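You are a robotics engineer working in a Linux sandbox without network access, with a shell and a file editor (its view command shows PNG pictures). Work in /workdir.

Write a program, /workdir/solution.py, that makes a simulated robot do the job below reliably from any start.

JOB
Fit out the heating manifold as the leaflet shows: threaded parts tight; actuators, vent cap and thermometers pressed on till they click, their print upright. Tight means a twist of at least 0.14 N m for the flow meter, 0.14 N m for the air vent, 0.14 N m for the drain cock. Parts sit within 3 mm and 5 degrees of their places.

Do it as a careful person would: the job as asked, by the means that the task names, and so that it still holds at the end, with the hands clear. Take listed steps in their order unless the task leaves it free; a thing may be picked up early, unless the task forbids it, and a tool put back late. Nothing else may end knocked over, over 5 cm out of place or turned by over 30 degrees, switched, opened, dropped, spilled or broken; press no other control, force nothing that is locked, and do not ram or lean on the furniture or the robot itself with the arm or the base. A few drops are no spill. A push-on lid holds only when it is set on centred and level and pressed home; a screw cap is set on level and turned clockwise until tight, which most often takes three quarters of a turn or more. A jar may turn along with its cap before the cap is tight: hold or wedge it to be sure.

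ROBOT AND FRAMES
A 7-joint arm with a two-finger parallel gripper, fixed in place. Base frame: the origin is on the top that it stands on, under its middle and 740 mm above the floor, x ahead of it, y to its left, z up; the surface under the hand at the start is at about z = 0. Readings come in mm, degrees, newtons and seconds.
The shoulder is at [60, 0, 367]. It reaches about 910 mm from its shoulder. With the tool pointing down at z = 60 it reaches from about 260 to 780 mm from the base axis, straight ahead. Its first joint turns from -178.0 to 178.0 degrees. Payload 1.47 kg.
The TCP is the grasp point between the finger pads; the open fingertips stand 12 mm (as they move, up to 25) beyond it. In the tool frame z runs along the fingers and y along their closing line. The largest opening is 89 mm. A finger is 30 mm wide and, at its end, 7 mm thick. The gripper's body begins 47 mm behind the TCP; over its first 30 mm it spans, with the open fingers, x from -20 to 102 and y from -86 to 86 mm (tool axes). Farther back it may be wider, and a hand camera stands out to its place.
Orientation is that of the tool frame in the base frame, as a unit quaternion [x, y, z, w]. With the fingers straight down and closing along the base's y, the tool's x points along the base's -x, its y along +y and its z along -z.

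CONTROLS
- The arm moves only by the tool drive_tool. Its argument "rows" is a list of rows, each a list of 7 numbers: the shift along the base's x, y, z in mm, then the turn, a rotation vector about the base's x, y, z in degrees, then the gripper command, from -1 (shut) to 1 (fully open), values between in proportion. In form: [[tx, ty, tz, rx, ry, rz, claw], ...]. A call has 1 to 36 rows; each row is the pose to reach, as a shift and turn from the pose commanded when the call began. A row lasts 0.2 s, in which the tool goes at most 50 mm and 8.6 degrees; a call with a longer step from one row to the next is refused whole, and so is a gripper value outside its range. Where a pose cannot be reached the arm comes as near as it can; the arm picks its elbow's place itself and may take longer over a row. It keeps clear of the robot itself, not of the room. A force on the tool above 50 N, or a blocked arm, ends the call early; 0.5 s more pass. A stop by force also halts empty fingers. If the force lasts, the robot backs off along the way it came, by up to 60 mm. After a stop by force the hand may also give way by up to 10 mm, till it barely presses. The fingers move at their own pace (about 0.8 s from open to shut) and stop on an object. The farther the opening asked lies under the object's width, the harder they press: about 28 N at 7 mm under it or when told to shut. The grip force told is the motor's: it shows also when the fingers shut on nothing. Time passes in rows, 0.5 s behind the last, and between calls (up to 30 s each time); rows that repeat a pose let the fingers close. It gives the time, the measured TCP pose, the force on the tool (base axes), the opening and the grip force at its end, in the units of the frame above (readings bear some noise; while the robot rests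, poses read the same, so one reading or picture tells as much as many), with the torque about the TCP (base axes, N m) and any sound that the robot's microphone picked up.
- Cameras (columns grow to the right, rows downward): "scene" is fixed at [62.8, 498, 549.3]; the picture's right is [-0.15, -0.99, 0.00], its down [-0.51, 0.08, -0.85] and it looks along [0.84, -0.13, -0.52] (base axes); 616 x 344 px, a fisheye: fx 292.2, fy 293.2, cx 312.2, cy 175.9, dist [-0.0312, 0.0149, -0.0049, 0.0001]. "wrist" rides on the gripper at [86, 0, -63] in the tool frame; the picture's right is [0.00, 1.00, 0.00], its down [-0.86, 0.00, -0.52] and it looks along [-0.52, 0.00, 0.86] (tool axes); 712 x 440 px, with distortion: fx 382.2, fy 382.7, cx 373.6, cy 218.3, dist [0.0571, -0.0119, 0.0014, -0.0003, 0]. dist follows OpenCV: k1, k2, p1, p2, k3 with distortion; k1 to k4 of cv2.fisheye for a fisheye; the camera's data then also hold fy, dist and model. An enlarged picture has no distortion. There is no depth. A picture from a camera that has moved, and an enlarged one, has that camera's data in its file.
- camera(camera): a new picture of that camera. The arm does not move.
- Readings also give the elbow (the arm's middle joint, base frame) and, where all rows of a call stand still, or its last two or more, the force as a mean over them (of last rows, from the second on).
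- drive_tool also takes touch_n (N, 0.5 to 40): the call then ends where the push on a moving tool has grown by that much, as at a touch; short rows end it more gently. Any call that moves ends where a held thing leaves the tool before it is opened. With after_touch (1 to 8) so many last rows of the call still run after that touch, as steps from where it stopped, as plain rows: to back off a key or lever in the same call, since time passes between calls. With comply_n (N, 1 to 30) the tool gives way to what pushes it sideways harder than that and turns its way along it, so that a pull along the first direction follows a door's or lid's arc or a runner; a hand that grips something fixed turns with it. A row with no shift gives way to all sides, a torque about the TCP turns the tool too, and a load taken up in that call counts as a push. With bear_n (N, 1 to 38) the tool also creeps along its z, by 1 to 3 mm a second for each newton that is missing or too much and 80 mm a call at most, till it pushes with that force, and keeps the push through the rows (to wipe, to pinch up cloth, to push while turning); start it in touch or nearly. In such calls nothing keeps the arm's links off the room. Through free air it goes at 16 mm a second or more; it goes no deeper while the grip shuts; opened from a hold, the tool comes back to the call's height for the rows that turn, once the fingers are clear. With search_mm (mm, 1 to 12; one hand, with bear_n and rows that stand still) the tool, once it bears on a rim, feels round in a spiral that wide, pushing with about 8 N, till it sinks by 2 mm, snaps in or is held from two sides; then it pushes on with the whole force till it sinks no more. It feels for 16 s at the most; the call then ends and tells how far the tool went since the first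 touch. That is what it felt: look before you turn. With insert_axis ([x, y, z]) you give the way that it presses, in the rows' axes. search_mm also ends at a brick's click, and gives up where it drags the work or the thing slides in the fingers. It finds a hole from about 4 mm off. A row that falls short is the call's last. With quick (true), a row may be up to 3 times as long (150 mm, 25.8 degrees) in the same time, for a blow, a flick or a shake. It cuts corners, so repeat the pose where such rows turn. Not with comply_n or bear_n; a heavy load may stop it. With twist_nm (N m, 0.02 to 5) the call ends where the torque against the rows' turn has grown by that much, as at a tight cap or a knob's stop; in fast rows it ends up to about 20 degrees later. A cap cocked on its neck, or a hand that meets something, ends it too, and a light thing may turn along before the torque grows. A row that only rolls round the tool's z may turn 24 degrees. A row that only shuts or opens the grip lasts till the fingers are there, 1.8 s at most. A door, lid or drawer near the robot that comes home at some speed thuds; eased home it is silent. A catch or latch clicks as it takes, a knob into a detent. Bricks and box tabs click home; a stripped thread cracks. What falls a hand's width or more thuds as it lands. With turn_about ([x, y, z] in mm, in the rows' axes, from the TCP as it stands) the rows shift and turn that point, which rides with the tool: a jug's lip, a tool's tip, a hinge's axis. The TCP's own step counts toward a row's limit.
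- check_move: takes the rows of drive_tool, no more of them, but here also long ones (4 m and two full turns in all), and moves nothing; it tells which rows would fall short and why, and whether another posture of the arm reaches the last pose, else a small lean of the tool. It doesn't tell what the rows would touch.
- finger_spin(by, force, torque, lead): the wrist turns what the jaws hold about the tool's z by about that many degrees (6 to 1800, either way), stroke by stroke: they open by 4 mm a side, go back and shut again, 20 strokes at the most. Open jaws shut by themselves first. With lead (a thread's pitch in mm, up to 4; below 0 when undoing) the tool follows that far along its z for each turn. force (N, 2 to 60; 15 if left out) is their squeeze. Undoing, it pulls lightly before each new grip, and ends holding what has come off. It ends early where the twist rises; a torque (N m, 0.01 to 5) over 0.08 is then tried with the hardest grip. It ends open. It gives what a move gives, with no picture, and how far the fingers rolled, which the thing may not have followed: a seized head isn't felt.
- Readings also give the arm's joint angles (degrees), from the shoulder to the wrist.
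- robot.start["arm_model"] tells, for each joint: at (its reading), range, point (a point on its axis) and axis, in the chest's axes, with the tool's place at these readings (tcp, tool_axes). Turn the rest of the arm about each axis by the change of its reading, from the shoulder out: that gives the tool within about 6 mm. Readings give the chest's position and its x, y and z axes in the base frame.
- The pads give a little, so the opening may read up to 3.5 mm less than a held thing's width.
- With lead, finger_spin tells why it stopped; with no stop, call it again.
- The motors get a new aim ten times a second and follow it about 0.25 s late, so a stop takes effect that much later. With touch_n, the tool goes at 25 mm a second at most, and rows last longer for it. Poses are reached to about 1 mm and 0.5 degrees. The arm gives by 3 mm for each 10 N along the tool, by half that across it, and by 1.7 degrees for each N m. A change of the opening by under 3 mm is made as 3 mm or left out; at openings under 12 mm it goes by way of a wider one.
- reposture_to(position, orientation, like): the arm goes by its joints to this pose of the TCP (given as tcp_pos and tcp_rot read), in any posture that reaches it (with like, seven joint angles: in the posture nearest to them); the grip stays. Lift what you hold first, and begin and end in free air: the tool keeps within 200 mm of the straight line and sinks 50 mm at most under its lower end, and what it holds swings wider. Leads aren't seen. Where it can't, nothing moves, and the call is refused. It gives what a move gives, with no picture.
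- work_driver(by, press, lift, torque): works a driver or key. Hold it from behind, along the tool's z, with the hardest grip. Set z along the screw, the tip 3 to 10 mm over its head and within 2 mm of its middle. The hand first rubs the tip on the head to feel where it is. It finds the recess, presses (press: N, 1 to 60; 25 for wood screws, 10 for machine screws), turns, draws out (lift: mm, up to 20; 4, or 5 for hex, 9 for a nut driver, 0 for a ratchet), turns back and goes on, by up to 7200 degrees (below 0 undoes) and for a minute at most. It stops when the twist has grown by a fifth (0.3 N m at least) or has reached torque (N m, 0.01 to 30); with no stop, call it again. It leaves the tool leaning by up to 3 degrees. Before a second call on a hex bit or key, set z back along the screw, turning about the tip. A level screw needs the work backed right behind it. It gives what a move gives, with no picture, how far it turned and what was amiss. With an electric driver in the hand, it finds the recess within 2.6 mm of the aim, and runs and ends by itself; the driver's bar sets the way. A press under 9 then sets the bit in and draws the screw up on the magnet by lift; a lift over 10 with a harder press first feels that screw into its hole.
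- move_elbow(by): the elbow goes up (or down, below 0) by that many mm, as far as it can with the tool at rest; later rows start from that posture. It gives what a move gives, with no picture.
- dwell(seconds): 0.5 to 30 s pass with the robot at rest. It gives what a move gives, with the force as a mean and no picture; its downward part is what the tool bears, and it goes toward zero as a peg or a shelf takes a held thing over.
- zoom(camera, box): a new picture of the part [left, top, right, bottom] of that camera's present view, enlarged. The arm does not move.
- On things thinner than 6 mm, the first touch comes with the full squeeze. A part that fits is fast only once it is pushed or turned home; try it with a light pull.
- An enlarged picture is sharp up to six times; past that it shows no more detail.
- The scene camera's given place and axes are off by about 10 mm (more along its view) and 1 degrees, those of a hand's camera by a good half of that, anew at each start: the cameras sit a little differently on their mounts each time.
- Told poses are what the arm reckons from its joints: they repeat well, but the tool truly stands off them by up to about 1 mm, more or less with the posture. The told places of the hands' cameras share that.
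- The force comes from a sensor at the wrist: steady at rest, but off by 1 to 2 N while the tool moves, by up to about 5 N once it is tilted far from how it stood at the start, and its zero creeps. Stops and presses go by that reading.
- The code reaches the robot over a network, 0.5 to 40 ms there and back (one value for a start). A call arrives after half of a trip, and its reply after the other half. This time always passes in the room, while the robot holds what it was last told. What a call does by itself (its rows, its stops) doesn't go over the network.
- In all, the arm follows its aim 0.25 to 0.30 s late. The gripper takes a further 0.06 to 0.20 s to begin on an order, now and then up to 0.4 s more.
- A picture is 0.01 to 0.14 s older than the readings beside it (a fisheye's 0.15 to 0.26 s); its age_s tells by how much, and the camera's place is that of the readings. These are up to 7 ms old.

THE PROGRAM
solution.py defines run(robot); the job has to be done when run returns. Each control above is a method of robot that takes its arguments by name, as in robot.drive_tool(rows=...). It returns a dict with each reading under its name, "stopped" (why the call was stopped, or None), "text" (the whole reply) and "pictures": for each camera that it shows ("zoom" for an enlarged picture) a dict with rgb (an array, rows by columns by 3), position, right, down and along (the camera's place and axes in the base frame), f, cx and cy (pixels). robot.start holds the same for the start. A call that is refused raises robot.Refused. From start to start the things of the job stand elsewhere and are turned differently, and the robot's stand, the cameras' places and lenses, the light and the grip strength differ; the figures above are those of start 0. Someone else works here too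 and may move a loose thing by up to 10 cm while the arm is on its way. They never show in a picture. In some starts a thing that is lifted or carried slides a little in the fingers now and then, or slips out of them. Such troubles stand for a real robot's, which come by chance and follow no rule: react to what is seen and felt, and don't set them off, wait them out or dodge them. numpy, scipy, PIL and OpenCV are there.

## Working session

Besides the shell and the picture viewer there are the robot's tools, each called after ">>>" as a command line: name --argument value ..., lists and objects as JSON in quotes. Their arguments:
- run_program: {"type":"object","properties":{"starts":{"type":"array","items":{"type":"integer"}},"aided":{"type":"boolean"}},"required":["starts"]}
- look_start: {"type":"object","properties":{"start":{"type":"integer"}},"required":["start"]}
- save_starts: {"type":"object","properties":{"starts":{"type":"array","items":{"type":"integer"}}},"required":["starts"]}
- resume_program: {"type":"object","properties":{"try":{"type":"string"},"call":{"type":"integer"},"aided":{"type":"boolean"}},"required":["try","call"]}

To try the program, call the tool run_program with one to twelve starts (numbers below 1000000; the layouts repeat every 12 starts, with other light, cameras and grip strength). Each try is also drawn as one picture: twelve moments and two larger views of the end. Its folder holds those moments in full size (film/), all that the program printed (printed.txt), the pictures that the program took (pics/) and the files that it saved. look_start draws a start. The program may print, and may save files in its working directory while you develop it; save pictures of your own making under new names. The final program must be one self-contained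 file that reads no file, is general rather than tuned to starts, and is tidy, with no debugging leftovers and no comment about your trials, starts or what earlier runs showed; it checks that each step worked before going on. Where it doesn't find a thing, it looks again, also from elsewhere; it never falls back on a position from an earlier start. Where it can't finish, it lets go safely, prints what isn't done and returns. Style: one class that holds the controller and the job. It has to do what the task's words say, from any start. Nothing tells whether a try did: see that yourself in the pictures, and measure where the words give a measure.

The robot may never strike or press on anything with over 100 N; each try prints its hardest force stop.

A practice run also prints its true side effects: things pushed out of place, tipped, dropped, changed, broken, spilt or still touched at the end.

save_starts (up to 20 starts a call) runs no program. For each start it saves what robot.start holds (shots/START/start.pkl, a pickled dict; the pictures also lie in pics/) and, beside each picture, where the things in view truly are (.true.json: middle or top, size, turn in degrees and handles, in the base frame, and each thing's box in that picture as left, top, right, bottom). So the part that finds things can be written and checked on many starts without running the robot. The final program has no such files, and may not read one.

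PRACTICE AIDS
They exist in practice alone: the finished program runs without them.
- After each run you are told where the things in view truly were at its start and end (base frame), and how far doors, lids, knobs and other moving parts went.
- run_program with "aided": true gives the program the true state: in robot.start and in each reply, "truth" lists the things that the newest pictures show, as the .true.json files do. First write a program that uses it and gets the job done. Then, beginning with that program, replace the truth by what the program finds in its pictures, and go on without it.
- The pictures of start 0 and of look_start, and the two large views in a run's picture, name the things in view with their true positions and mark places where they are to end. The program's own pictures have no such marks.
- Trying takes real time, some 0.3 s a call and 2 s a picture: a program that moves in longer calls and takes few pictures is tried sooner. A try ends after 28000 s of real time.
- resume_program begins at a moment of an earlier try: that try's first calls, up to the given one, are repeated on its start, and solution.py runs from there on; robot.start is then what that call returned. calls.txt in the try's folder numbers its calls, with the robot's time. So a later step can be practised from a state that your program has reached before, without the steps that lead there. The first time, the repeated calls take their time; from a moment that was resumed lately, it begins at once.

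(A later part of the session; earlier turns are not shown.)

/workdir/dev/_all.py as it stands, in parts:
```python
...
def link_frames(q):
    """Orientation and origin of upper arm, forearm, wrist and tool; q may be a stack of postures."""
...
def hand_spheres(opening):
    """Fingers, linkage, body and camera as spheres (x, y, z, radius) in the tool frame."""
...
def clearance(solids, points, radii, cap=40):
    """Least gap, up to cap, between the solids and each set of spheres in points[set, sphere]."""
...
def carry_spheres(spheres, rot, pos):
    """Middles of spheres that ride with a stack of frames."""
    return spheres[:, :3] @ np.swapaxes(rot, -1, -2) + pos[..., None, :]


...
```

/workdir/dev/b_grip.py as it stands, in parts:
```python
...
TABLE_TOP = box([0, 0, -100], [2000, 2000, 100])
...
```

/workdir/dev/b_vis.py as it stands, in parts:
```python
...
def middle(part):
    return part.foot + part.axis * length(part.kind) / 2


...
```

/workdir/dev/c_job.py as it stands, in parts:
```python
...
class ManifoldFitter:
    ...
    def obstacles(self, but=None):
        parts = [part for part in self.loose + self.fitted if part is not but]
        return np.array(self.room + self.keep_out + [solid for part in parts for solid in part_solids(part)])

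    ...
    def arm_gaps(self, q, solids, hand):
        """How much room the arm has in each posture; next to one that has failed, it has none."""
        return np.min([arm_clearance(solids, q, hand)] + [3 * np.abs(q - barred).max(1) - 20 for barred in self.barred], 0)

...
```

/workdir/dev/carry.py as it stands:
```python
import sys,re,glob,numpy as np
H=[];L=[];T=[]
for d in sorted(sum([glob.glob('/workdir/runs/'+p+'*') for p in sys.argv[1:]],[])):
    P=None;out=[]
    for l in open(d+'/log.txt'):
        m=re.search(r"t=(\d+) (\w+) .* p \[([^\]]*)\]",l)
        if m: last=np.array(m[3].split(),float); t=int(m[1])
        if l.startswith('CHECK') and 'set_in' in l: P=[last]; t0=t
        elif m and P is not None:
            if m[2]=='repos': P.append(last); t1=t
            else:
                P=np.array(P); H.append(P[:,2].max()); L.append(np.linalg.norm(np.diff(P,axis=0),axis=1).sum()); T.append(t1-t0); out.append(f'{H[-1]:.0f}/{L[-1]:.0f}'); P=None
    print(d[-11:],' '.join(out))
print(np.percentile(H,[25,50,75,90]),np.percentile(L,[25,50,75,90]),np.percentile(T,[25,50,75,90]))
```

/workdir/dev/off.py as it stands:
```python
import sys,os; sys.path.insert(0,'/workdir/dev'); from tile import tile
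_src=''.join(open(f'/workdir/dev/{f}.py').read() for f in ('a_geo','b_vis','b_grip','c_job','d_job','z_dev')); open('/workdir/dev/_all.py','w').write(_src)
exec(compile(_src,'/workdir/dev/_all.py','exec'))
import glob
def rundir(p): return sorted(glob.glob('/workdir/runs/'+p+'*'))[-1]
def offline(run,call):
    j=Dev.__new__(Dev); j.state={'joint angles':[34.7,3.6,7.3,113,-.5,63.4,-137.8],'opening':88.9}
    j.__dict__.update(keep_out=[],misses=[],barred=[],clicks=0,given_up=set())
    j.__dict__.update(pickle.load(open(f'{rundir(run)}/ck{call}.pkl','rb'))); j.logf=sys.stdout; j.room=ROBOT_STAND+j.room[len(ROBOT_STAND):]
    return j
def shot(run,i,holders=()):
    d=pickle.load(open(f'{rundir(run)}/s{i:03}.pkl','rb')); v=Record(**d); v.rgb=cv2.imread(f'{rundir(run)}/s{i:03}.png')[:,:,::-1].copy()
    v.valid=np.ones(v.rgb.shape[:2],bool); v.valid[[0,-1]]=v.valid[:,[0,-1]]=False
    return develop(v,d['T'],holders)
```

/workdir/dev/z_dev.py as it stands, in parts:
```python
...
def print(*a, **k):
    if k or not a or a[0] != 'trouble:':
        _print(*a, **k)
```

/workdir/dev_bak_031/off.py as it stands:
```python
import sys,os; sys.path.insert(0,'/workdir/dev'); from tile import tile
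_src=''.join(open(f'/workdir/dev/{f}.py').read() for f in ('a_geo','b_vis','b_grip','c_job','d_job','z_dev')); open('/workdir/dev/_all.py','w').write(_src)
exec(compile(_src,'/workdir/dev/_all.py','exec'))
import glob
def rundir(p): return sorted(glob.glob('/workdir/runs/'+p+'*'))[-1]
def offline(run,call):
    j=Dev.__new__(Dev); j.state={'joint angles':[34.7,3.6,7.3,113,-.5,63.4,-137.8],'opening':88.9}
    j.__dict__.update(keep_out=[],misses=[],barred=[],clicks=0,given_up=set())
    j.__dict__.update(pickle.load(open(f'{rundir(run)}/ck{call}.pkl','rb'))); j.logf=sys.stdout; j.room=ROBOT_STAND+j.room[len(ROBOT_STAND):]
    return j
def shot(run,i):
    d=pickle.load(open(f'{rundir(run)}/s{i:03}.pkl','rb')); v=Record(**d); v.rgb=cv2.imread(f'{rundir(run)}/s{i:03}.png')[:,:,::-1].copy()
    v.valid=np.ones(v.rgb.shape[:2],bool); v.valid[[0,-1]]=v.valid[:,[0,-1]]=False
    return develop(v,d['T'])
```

```bash
cd /workdir && ls runs | tail -5 && cat lg ev tr && grep -n "CHECK" runs/037_start1/log.txt | awk '{print $2,$3,$4,$5}' | tr '\n' ';' | cut -c1-1500; echo; ./lg 037_start1 1380 1402 | cut -c1-260
```

```text
036_start12
036_start13
036_start16
037_start1
037_start2
#!/bin/bash
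# lg RUN [from] [to]: compact log
d=$(ls -d /workdir/runs/$1* | tail -1)
python3 - "$d/log.txt" "${2:-0}" "${3:-99999}" <<'P'
import sys,re
on=int(sys.argv[2])==0
for l in open(sys.argv[1]):
    m=re.match(r'(\d+) ',l)
    if m: on=int(sys.argv[2])<=int(m[1])<=int(sys.argv[3])
    if " shot " in l: continue
    l=re.sub(r"stops so far: . the hardest at \d+ N|stops so far: ., the hardest at \d+ N|T \[[^\]]*\]|g \d+.\d \|","",l)
    l=re.sub(r"size: \[[^\]]*\]|.size.: \[[^\]]*\],","",l)
    if not on or ('repos' in l and l.rstrip().endswith('|')): continue
    l=re.sub(r"mean force: \[[^\]]*\]",'',l); l=re.sub(r"'insert_axis': \[[^\]]*\], ",'',l); l=re.sub(r"the commanded pose now.*?got",'',l)
    l=l.replace("'",'').replace('.0,',',').replace('.0]',']').replace(', ',' ').replace('-0 ','0 ').replace('last: ','').replace('the force on the tool changed by as much as was asked','touch')
    print(re.sub(' +',' ',l.rstrip())[:int(330)])
P
#!/bin/bash
# ev RUN [width]: events of a run
d=$(ls -d /workdir/runs/$1* | tail -1)
grep -a "^CHECK\|^TAKE\|^TROUBLE\|^DROP\|^EXAMINE\|^DRAG\|passed its limit" $d/log.txt | grep -v "set_in\|dropped" | sed 's/np.float64//g; s/array//g; s/ \+/ /g; s/\[ /[/g; s/\.[0-9] / /g; s/\.[0-9]\]/]/g; s/\. / /g; s/\.\]/]/g' | cut -c1-${2:-110}
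#!/bin/bash
# tr RUN [n]: the lines before each trouble
d=$(ls -d /workdir/runs/$1* | tail -1)
./lg $1 | grep -B${2:-8} -A0 "^TROUBLE" | cut -c1-${3:-170}
35 make_room  ;52 flow meter 1;69 dropped  ;143 flow meter 1;153 set_in  ;225 flow meter 2;240 dropped  ;243 flow meter 2;366 flow meter 3;478 flow meter 3;506 lock ring 1;520 dropped  ;523 lock ring 1;532 set_in  ;556 drain cock 5;575 drain cock 5;584 set_in  ;663 air vent 0;704 dropped  ;707 air vent 0;716 set_in  ;789 vent cap 0;803 dropped  ;806 vent cap 0;816 set_in  ;836 valve insert 6;850 dropped  ;1001 valve insert 6;1011 set_in  ;1056 valve insert 7;1071 dropped  ;1072 valve insert 7;1234 valve insert 8;1393 actuator 6 ;1397 actuator 6 ;1411 dropped  ;1414 actuator 6 ;1423 set_in  ;1445 blue thermometer 9;1462 dropped  ;1472 blue thermometer 9;1515 set_in  ;1546 red thermometer 4;1562 dropped  ;1565 red thermometer 4;1609 set_in  ;

1381 t=2433 repos [-141 16 -3 137 2 28 5] p [-288.3 -252.7 120. ] F [1.4 -1 1.5] w 0.0
 TRUE {centre: [183 -126 72] yaw: 14 tilt: 0 foot_top_z: [57 86]}
EXAMINE valve insert [-290.8 -254.8 20. ] False
1383 t=2436 repos [-94 -8 -3 152 1 36 -23] p [ 19.3 -348. 187.2] F [1.4 -1 1.7] w 0.0
1384 t=2438 repos [-50 -32 0 167 -1 46 -49] p [ 227.8 -201.2 210.9] F [1.8 -1.5 2] w 0.0
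 TRUE {centre: [183 -126 72] yaw: 14 tilt: 0 foot_top_z: [57 86]}
1386 t=2441 repos [ -64 -27 -2 161 11 56 -143] p [ 187.1 -211.3 213.6] F [1.3 -0.9 1.5] w 0.0
 TRUE {centre: [183 -126 72] yaw: 14 tilt: 0 foot_top_z: [57 86]}
1388 t=2444 repos [ -35 -20 -15 150 66 19 -104] p [ 366.8 -333.3 320.5] F [0.8 -1 1.5] w 0.0
1389 t=2445 repos [ -8 -13 -24 140 121 -18 -64] p [ 357.4 -328.4 308.6] F [0.9 -0.9 1.5] w 0.0
1390 t=2447 repos [ 4 3 -17 153 147 -34 -44] p [ 216. -152.3 160. ] F [1.4 -0.9 1.8] w 0.0
1391 t=2448 repos [ 10 14 -27 154 145 -22 -42] p [ 207.5 -167.6 112.6] F [1.5 -0.4 2] w 0.0
 TRUE {centre: [183 -126 72] yaw: 14 tilt: 0 foot_top_z: [57 86]}
EXAMINE valve insert [ 189.3 -200. 20. ] False
TROUBLE no valve insert was found
RECOVER
1393 t=2450 dwell {seconds: 1} p [ 207.9 -167.7 112.9] F [1.4 -0.6 1.8] w 0.0
CHECK 1393 actuator 6
TAKE actuator [-126. -198.4 20. ] [ 8.2 -5.8 0. ] lean 45 0 cost 7
1394 t=2454 drive {n: 1 [0 0 0 0 0 0 0.2]} p [ 207.8 -167.7 112.8] F [1.3 -0.8 1.9] w 51.5
1395 t=2456 repos [ 10 10 -22 155 138 -20 -39] p [ 240.4 -161. 116.6] F [24.8 25.1 11.7] w 49.2 the force on the tool passed its limit at 115 N (the readings are from after the stop); the commanded pose is now the measured one stopped: the force on the tool pa
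TROUBLE a move was stopped: the force on the tool passed its limit at 115 N (the readings are from after the stop); the commanded pose is now the measured one
RECOVER
1396 t=2457 dwell {seconds: 1} p [ 237.2 -159.6 118. ] F [20.7 27.7 12.8] w 48.0
1397 t=2459 drive {touch_n: 20 n: 9 [2.6 13.2 42.9 0 0 0 0.2]} p [ 233.4 -157.4 119.5] F [1.9 0.6 0.7] w 52.0 stopped in row 4: touch;
CHECK 1397 actuator 6
TAKE actuator [-126. -198.4 20. ] [ 8.2 -5.8 0. ] lean 45 0 cost 7
1398 t=2461 drive {n: 1 [0 0 0 0 0 0 0.2]} p [ 233.3 -157.5 119.5] F [2.4 1.1 0.3] w 52.0
1399 t=2462 repos [ 4 -4 -19 154 147 -34 -56] p [ 233. -157.3 179.6] F [1.2 -1 1.5] w 52.0
1400 t=2465 repos [-86 48 4 123 136 -54 -6] p [ -67.2 -240.2 80.5] F [1.6 -1 1.3] w 52.0
 TRUE {centre: [-127 -200 20] yaw: 145 tilt: 90 foot_top_z: [0 40]}
 SEEN (array([-126.9 -199.6 20. ]) np.float64(0.55))
```

```bash
cd /workdir && export OMP_NUM_THREADS=1 && cat > /tmp/a.py <<'P'
exec(open('/workdir/dev/off.py').read())
j=offline('037_start1',1393)
q0=np.array([10,14,-27,154,145,-22,-42.]); q1=np.array([10,10,-22,155,138,-20,-39.])
for l in open(rundir('037_start1')+'/calls.txt'):
    if l.split()[0].rstrip(':.') in ('1391','1394','1395'): print(l[:400])
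print([(p.kind,p.foot.round()) for p in j.fitted])
print([(p.kind,middle(p).round()) for p in j.loose])
S=np.vstack([j.obstacles(),TABLE_TOP])
for w in (0,52):
  for q in (q0,q1):
    h=hand_spheres(w); R,p=link_frames(q)[3]
    pts=carry_spheres(h,R,p)
    g=[clearance(S,pts[k][None,None],h[k:k+1,3])[0] for k in range(len(h))]
    k=int(np.argmin(g)); print(w,p.round(),R.round(2).tolist(),'gap',round(g[k],1),h[k],pts[k], 'arm',j.arm_gaps(q[None],S,h))
P
python3 /tmp/a.py; ls runs/037_start1 | grep -v "^s[0-9]\|^ck" ; ls runs/037_start1/film; grep -n "shot" runs/037_start1/log.txt | awk -F: '$2+0>1385 && $2+0<1402'
```

```text
1391 2447.9 s reposture_to

1394 2453.5 s drive_tool

1395 2455.8 s reposture_to

[('flow meter', array([ 250., -194.,   59.])), ('lock ring', array([ 250., -194.,   76.])), ('drain cock', array([ 140., -168.,   59.])), ('air vent', array([ 207., -236.,   59.])), ('vent cap', array([ 207., -236.,  114.])), ('valve insert', array([ 182., -126.,   57.]))]
[('flow meter', array([ 203., -194.,   18.])), ('flow meter', array([310., -40.,  17.])), ('lock ring', array([576., 282.,   7.])), ('lock ring', array([660., 202.,   7.])), ('actuator', array([ 215., -389.,   20.])), ('blue thermometer', array([-123., -348.,   14.])), ('actuator', array([-269., -245.,   20.])), ('actuator', array([-126., -198.,   20.])), ('red thermometer', array([  90., -373.,   14.])), ('flow meter', array([ 272., -120.,   11.]))]
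0 [ 205. -170.  113.] [[-0.49, -0.86, -0.17], [-0.81, 0.52, -0.28], [0.33, -0.0, -0.94]] gap 21.9 [ -7.  -13.6  17.    0.5] [ 217.3 -175.9   94.3] arm [20.]
0 [ 242. -161.  117.] [[-0.38, -0.93, -0.05], [-0.88, 0.37, -0.29], [0.28, -0.06, -0.96]] gap 1.9 [ 14.6 -13.6  17.    0.5] [ 248.2 -183.9  105.5] arm [16.]
52 [ 205. -170.  113.] [[-0.49, -0.86, -0.17], [-0.81, 0.52, -0.28], [0.33, -0.0, -0.94]] gap 2.8 [-11.5 -29.5  18.9   3.5] [ 232.7 -181.    91. ] arm [20.]
52 [ 242. -161.  117.] [[-0.38, -0.93, -0.05], [-0.88, 0.37, -0.29], [0.28, -0.06, -0.96]] gap 2.4 [ 14.6 -26.4  22.    0.5] [ 259.7 -190.1  101.5] arm [16.]
calls.txt
film
film.png
log.txt
pics
printed.txt
solution.py
00_0s.png
01_64s.png
02_149s.png
03_244s.png
04_391s.png
05_756s.png
06_934s.png
07_1278s.png
08_1576s.png
09_1955s.png
10_2667s.png
11_2825s.png
1819:1387 shot 292
1825:1392 shot 293
1844:1401 shot 294
```

```bash
cd /workdir && ./ev 037_start1 120 | head -48; echo; ./ev 037_start2 120 | head -50; grep -a -A1 "^DROP" runs/037_start2/log.txt | head -0; python3 dev/carry.py 037_start1
```

```text
CHECK 35 make_room
TAKE actuator [256 -295 20 ] [8 5 0 ] lean 105 0 cost 32
CHECK 52 flow meter 1
TAKE flow meter [288 270 10] [2 -9 -1 ] lean 55 1 cost 25
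DROP flow meter [451 90 136]
TROUBLE the flow meter slipped out of the fingers
EXAMINE flow meter [202 -166 20 ] False
EXAMINE flow meter [320 -45 20 ] False
EXAMINE flow meter [262 4 20 ] False
EXAMINE flow meter [260 -241 20 ] False
EXAMINE flow meter [175 -179 20 ] (([203.4, -194 , 18]), 89, True, (0.5))
CHECK 143 flow meter 1
TAKE flow meter [327 219 10] [5 8 -1 ] lean 65 1 cost 21
CHECK 225 flow meter 2
TAKE flow meter [443 199 10] [2 9 -1 ] lean 65 1 cost 21
DROP flow meter [313 -131 195]
TROUBLE the flow meter slipped out of the fingers
CHECK 243 flow meter 2
TAKE valve insert [154 -240 14] [0 0 10] lean 0 0 cost 5
DRAG flow meter [203 -194 18]
DRAG flow meter [291 -85 10]
DRAG flow meter [203 -194 18]
DRAG flow meter [280 -97 10]
DRAG flow meter [203 -194 18]
DRAG flow meter [275 -111 10]
311 t=566 drive {'touch_n': 15, 'n': 21, 'last': [-42.5, -42.4, 0.0, 0.0, 0.0, 0.0, -1]} p [247 -122 49 ] F [0.5, 1.8, -
DRAG flow meter [203 -194 18]
DRAG flow meter [251 -140 10]
DRAG flow meter [203 -194 18]
DRAG flow meter [235 -148 10]
TROUBLE the hand cannot get at the flow meter
CHECK 366 flow meter 3
DRAG flow meter [203 -194 18]
DRAG flow meter [278 -113 10]
DRAG flow meter [203 -194 18]
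DRAG flow meter [261 -118 10]
DRAG flow meter [203 -194 18]
DRAG flow meter [280 -117 10]
DRAG flow meter [203 -194 18]
DRAG flow meter [284 -107 10]
EXAMINE flow meter [341 -51 20 ] (([309.8, -40.1, 17 ]), 96, True, (0.52))
TAKE valve insert [275 -98 14] [0 0 10] lean None None cost 19
TROUBLE the valve insert is not where it was
CHECK 478 flow meter 3
TAKE lock ring [287 57 7 ] [0 0 10] lean 0 0 cost 0
DRAG flow meter [203 -194 18]
DRAG flow meter [309 -40 17 ]
TROUBLE the hand cannot get at the flow meter

CHECK 29 make_room
CHECK 29 flow meter 1
TAKE flow meter [57 257 10] [1 9 -1 ] lean 65 1 cost 21
DROP flow meter [275 94 164]
TROUBLE the flow meter slipped out of the fingers
EXAMINE flow meter [282 88 20 ] False
EXAMINE flow meter [265 286 20 ] (([242.5, 289.6, 15]), 94, True, (0.5))
CHECK 86 flow meter 1
TAKE flow meter [105 359 10] [2 -9 -1 ] lean 75 0 cost 20
CHECK 166 flow meter 2
TAKE flow meter [67 446 10] [8 -4 -1 ] lean 55 0 cost 35
DROP flow meter [278 536 107]
TROUBLE the flow meter slipped out of the fingers
CHECK 183 flow meter 2
TAKE flow meter [402 566 10] [-2 -9 -1 ] lean 55 0 cost 21
CHECK 261 flow meter 3
DRAG flow meter [242 289 15]
EXAMINE flow meter [278 127 20 ] (([272.8, 110.9, 31]), 44, True, (0.68))
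DRAG flow meter [272 110 31]
EXAMINE flow meter [182 289 20 ] False
EXAMINE flow meter [261 286 20 ] (([287.1, 289.8, 15]), 92, True, (0.52))
DRAG flow meter [287 289 15]
TROUBLE the hand cannot get at the flow meter
CHECK 369 lock ring 1
TAKE lock ring [32 383 7 ] [0 0 10] lean 0 0 cost 0
DROP lock ring [86 376 122 ]
TROUBLE the lock ring slipped out of the fingers
CHECK 386 lock ring 1
TAKE lock ring [74 407 7 ] [0 0 10] lean 0 0 cost 0
CHECK 419 lock ring 2
TAKE lock ring [402 488 7 ] [0 0 10] lean 0 0 cost 0
DROP lock ring [366 287 177]
TROUBLE the lock ring slipped out of the fingers
CHECK 437 lock ring 2
TAKE lock ring [422 172 7 ] [0 0 10] lean 0 0 cost 12
CHECK 467 drain cock 5
TAKE drain cock [409 384 13] [1 9 0] lean 55 0 cost 12
DROP drain cock [416 218 255 ]
TROUBLE the drain cock slipped out of the fingers
CHECK 486 drain cock 5
EXAMINE drain cock [386 122 14] (([402.6, 137.8, 13]), 87, False, (0.76))
TAKE drain cock [402 137 13] [-7 -7 0] lean None None cost 22
TAKE drain cock [74 449 13] [6 -7 0] lean 45 0 cost 11
CHECK 600 air vent 0
TAKE air vent [288 717 16] [7 -6 0] lean 65 0 cost 24
DROP air vent [342 114 203]
TROUBLE the air vent slipped out of the fingers
CHECK 616 air vent 0
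DRAG air vent [128 144 16]
TAKE air vent [361 222 16] [4 9 0] lean 65 0 cost 76
/037_start1 198/570 166/659 202/630 178/174 200/197 142/545 209/597 189/386 191/518
[178.  190.9 199.7 203.6] [385.75698231 545.12031486 597.00360544 635.5201942 ] [4. 5. 6. 7.]
```

View /workdir/runs/037_start1/film.png

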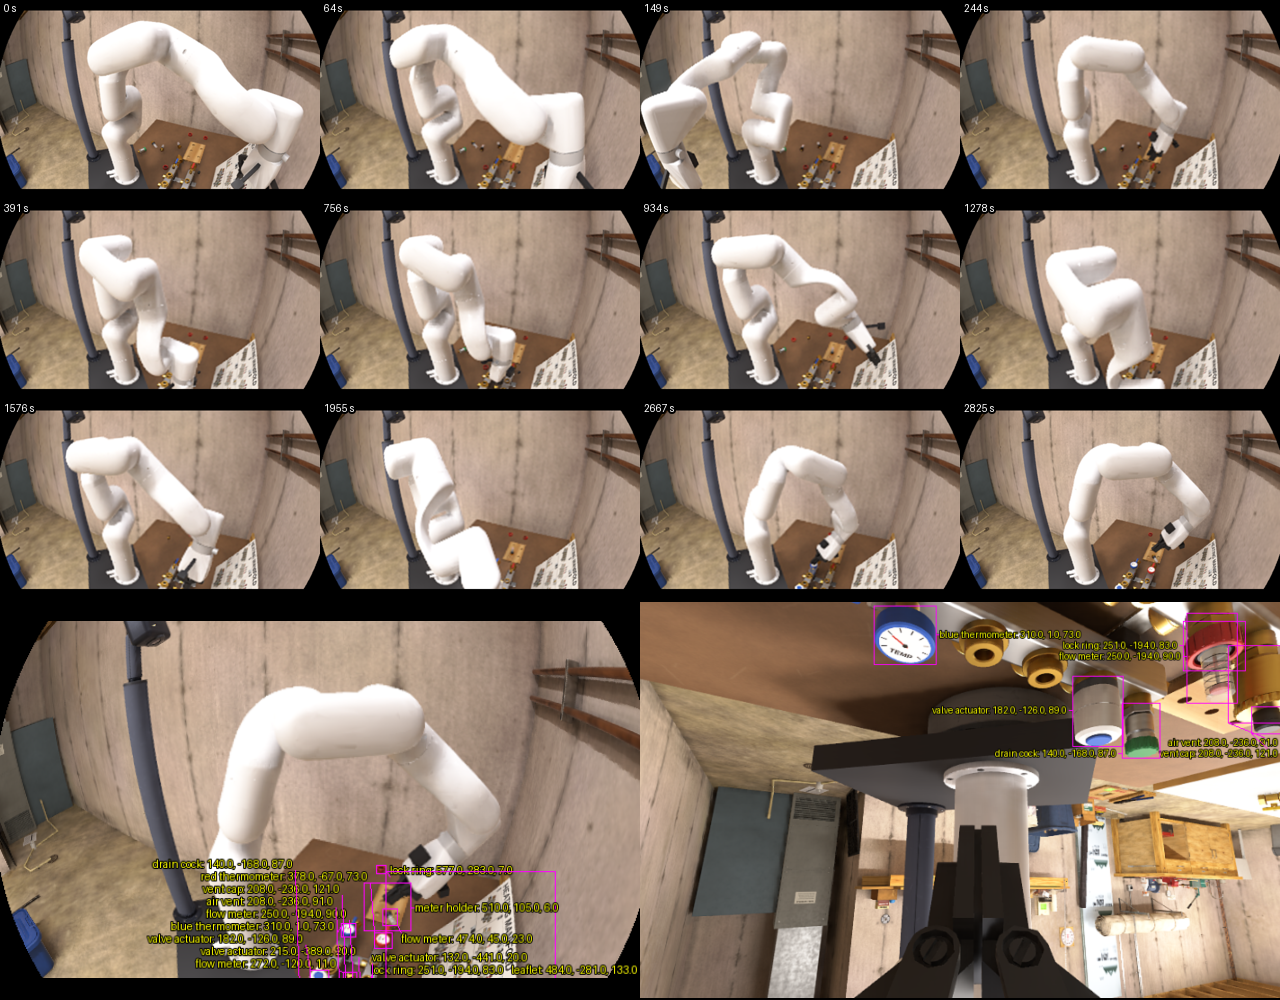

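```bash
cd /workdir && grep -a -n "REFUSED" runs/037_start1/log.txt | cut -c1-330 | head -8; grep -a "^56[4-8] " runs/037_start1/log.txt | cut -c1-200; cat dev/carry.py dev/plan.py
```

```text
127:102 reposture_to {} REFUSED it found no way there; nothing moved [ -64.2  -11.4  -10.9  159.1   19.4   51.3 -149.1] [ -74.3  -21.8   36.7  177.8   32.5   23.5 -100. ] [ 200. -168.  120.]
129:103 reposture_to {} REFUSED it found no way there; nothing moved [ -66.1  -16.2    9.3  168.4   24.2   37.1 -123.4] [ -74.3  -21.8   36.7  177.8   32.5   23.5 -100. ] [ 200. -168.  120.]
131:104 reposture_to {} REFUSED it found no way there; nothing moved [ -67.   -18.7   19.   173.2   25.6   29.9 -109.8] [ -74.3  -21.8   36.7  177.8   32.5   23.5 -100. ] [ 200. -168.  120.]
133:105 reposture_to {} REFUSED it found no way there; nothing moved [ -66.9  -19.7   22.7  175.6   25.2   26.3 -102.4] [ -74.3  -21.8   36.7  177.8   32.5   23.5 -100. ] [ 200. -168.  120.]
134:105 reposture_to {} REFUSED it found no way there; nothing moved [ -66.9  -19.7   22.7  175.6   25.2   26.3 -102.4] [ -74.3  -21.8   36.7  177.8   32.5   23.5 -100. ] [ 200. -168.  120.]
135:105 reposture_to {} REFUSED it found no way there; nothing moved [ -66.9  -19.7   22.7  175.6   25.2   26.3 -102.4] [ -74.3  -21.8   36.7  177.8   32.5   23.5 -100. ] [ 200. -168.  120.]
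138:107 reposture_to {} REFUSED it found no way there; nothing moved [-69.9 -40.   28.9 176.7  26.4  42.9 -67. ] [-74.  -22.1  36.5 177.9  32.6  24.  -70. ] [ 199. -167.  120.]
140:108 reposture_to {} REFUSED it found no way there; nothing moved [-70.6 -30.6  30.3 177.4  27.4  33.  -67.4] [-74.  -22.1  36.5 177.9  32.6  24.  -70. ] [ 199. -167.  120.]
564 t=1016 drive {'n': 1, 'last': [0.0, 0.0, 0.0, 0.0, 0.0, 0.0, -1.0]} p [222.8 242.9  30.7] F [1.3, 1.8, 1.2] T [-0.22, 0.05, 0.11] w 28.8 g 27.8 |  
565 t=1017 drive {'n': 1, 'last': [0.0, 0.0, 2.0, 0.0, 0.0, 0.0, -1.0]} p [222.8 242.6  32.5] F [1.2, 1.9, 0.0] T [-0.24, 0.06, 0.12] w 28.8 g 28.1 |  
566 t=1019 drive {'n': 5, 'last': [0.0, 0.0, 70.0, 0.0, 0.0, 0.0, -1.0]} p [222.4 243.  103.1] F [1.2, 1.7, -0.2] T [-0.21, 0.08, 0.09] w 28.8 g 27.8 |  
567 t=1020 repos [  -4    7   48  142   14   60 -156] p [222.7 243.3 163.2] F [1.3, 1.7, 0.0] T [-0.2, 0.08, 0.1] w 28.8 g 27.6 |  
568 t=1021 repos [  -6    8   46  142   14   62 -150] p [236.5 229.4 163.4] F [1.1, 2.0, -0.2] T [-0.25, 0.06, 0.13] w 28.8 g 28.0 |  
568 drive_tool {'n': 4, 'last': [44.2, -64.2, 1.7, -14.4, 2.0, -31.5, -0.2]} REFUSED row 1 steps farther than a row can; nothing moved [  -5.6    7.5   45.9  141.8   13.6   61.6 -150.5] 0 0
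import sys,re,glob,numpy as np
H=[];L=[];T=[]
for d in sorted(sum([glob.glob('/workdir/runs/'+p+'*') for p in sys.argv[1:]],[])):
    P=None;out=[]
    for l in open(d+'/log.txt'):
        m=re.search(r"t=(\d+) (\w+) .* p \[([^\]]*)\]",l)
        if m: last=np.array(m[3].split(),float); t=int(m[1])
        if l.startswith('CHECK') and 'set_in' in l: P=[last]; t0=t
        elif m and P is not None:
            if m[2]=='repos': P.append(last); t1=t
            else:
                P=np.array(P); H.append(P[:,2].max()); L.append(np.linalg.norm(np.diff(P,axis=0),axis=1).sum()); T.append(t1-t0); out.append(f'{H[-1]:.0f}/{L[-1]:.0f}'); P=None
    print(d[-11:],' '.join(out))
print(np.percentile(H,[25,50,75,90]),np.percentile(L,[25,50,75,90]),np.percentile(T,[25,50,75,90]))
# offline plan of the whole job on the 12 layouts
exec(open('/workdir/dev/off.py').read())
_v=open('/workdir/dev/vt.py').read().split('\n'); exec(_v[0]); exec('\n'.join(_v[2:]))
def world(s):
    f=f'/workdir/dev/world{s}.pkl'
    j=offline('015',29)
    if not os.path.exists(f):
        L,V,pl,lf,H,TR=scene(s)
        j.manifold=pl; j.loose=[]; j.fitted=[]
        j.room=ROBOT_STAND + bench_solids(pl) + manifold_solids(pl) + leaflet_solids(lf)+[holder_solid(h) for h in H]
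        for v in V: j.note_parts(v)
        def err(p): return min([np.linalg.norm(middle(p)[:2]-t['centre'][:2]) for t in TR if t['name']==p.kind]+[999])
        print(s,'found',len(j.loose),'false',[(p.kind,middle(p).round()) for p in j.loose if err(p)>8],'missing',j.missing(),'err',np.mean([err(p) for p in j.loose if err(p)<8]))
        pickle.dump((pl,lf,H,[p for p in j.loose if err(p)<8 or len(j.known(p.kind))<=j.to_fit(p.kind)]),open(f,'wb'))
    pl,lf,H,j.loose=pickle.load(open(f,'rb')); j.manifold=pl; j.fitted=[]
    j.holders=[holder_solid(h,pl) for h in H]; j.room=ROBOT_STAND + bench_solids(pl) + manifold_solids(pl) + leaflet_solids(lf)+j.holders
    for p in j.loose: p.stray=False; p.examined=True
    return j
def simulate(s,j=None,only=None):
    j=j or world(s); out=[]; j.state["tcp_pos"]=[400,0,300]
    def go(q):
        w=j.route(q,22) or j.route(q,18) or j.route(q,14) or out.append('r9') or j.route(q,9) or j.route(q,9) or j.route(q,9)
        if w is None: out.append('NOROUTE'); print(j.joints,q,j.held and j.held.kind,j.gaps(np.array([j.joints,q]),np.vstack([j.obstacles(),TABLE_TOP]),j.hand()),link_frames(j.joints)[3][1],link_frames(q)[3][1])
        j.state['joint angles']=q
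    j.travel=lambda q: go(q) or True; j.can_drive=lambda p: True; j.check=j.log=lambda *a:0
    def drag(part):
        if only is not None:
            j.look_at=j.snap=lambda *a:1; j.locate=lambda p,v:p; j.drive=lambda *a,**k:0; W=[]; j.nudge=lambda w,**k: W.append(w)
            if not Dev.drag(j,part): return False
            out.append(f'DRAG({np.linalg.norm(W[1]):.0f})'); part.foot=part.foot+W[1]; j.loose.append(part); return True
        out.append(f'DRAG({part.kind})'); j.forget(part); part.foot=j.port(7)*[1,1,0]-heading(j.manifold[2])*90+heading(j.manifold[2]+90)*100+Z*part.foot[2]; j.loose.append(part); return True
    j.drag=drag
    j.set_fingers=lambda o: j.state.update(opening=o)
    def take(part,plan):
        j.set_fingers(plan.opening); go(plan.postures[1]); j.forget(part); j.held=plan.hold; j.held.tilt=part.tilt; j.state.update({'opening':plan.hold.width,'joint angles':plan.postures[2]})
        out.append(f'{plan.hold.lean}/{plan.hold.flip}:{plan.cost:.0f},{plan.total:.0f}')
    def put_down(ts):
        for t in chain(ts,j.table_targets(j.held.kind,link_frames(j.joints)[3][1]*[1,1,0],tilts=[j.held.tilt])):
            p=j.plan_place(j.held,t,j.joints)
            if p: break
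        go(p.postures[1]); j.loose.append(loose_part(j.held.kind,p.foot,p.frame[:,2],t.tilt)); j.check_doubtful=lambda k:0; out.append(f'ASIDE({j.held.kind},{t.tilt})'); j.held=None; j.state['joint angles']=p.postures[2]
    j.take=take; j.put_down=put_down; j.search=lambda *a:False
    steps=j.steps=[Record(kind=k,port=p,part=None) for k,p in STEPS]; t0=time.time()
    if only is None: j.make_room()
    for k,st in enumerate(steps):
        if only is not None and k!=only:
            if k<only: j.fitted.append(Record(kind=st.kind,foot=j.port(st.port)+Z*FITS[st.kind].home,axis=Z))
            continue
        out.append('| '+st.kind.split()[-1][:4]); fit=FITS[st.kind]
        st.part=Record(kind=st.kind,foot=j.port(st.port)+Z*fit.home,axis=Z)
        try:
            j.fetch(st); p=j.plan_place(j.held,j.port_target(st),j.joints); go(p.postures[1]); j.held=None; j.state['joint angles']=p.postures[2]
        except Trouble as e: out.append('!!'+str(e))
        j.fitted.append(st.part)
        if only is not None: break
        try:
            if fit.finish in('screw','dial'):
                z=j.stand_over(st.part.foot,[hold_of(st.kind,*x) for x in UPRIGHT_FIRST],GRIPS[st.kind].width+(15 if fit.finish=='screw' else 10),SWEEPS); out.append(f's{z.sweep}'+(f'L{z.hold.lean}' if z.hold.lean else ''))
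            z=j.stand_over(st.part.foot,[touch_of(fit.top,fit.straddle,*x) for x in (SLANTED_FIRST if fit.finish=='dial' else UPRIGHT_FIRST)],fit.straddle); out.extend([f'tL{z.hold.lean}']*bool(z.hold.lean))
        except Trouble as e: out.append('!!'+str(e))
    print(s,f'{time.time()-t0:.0f}s',' '.join(out),flush=True)
if __name__=='__main__':
    for s in sys.argv[1:]: simulate(int(s))
```

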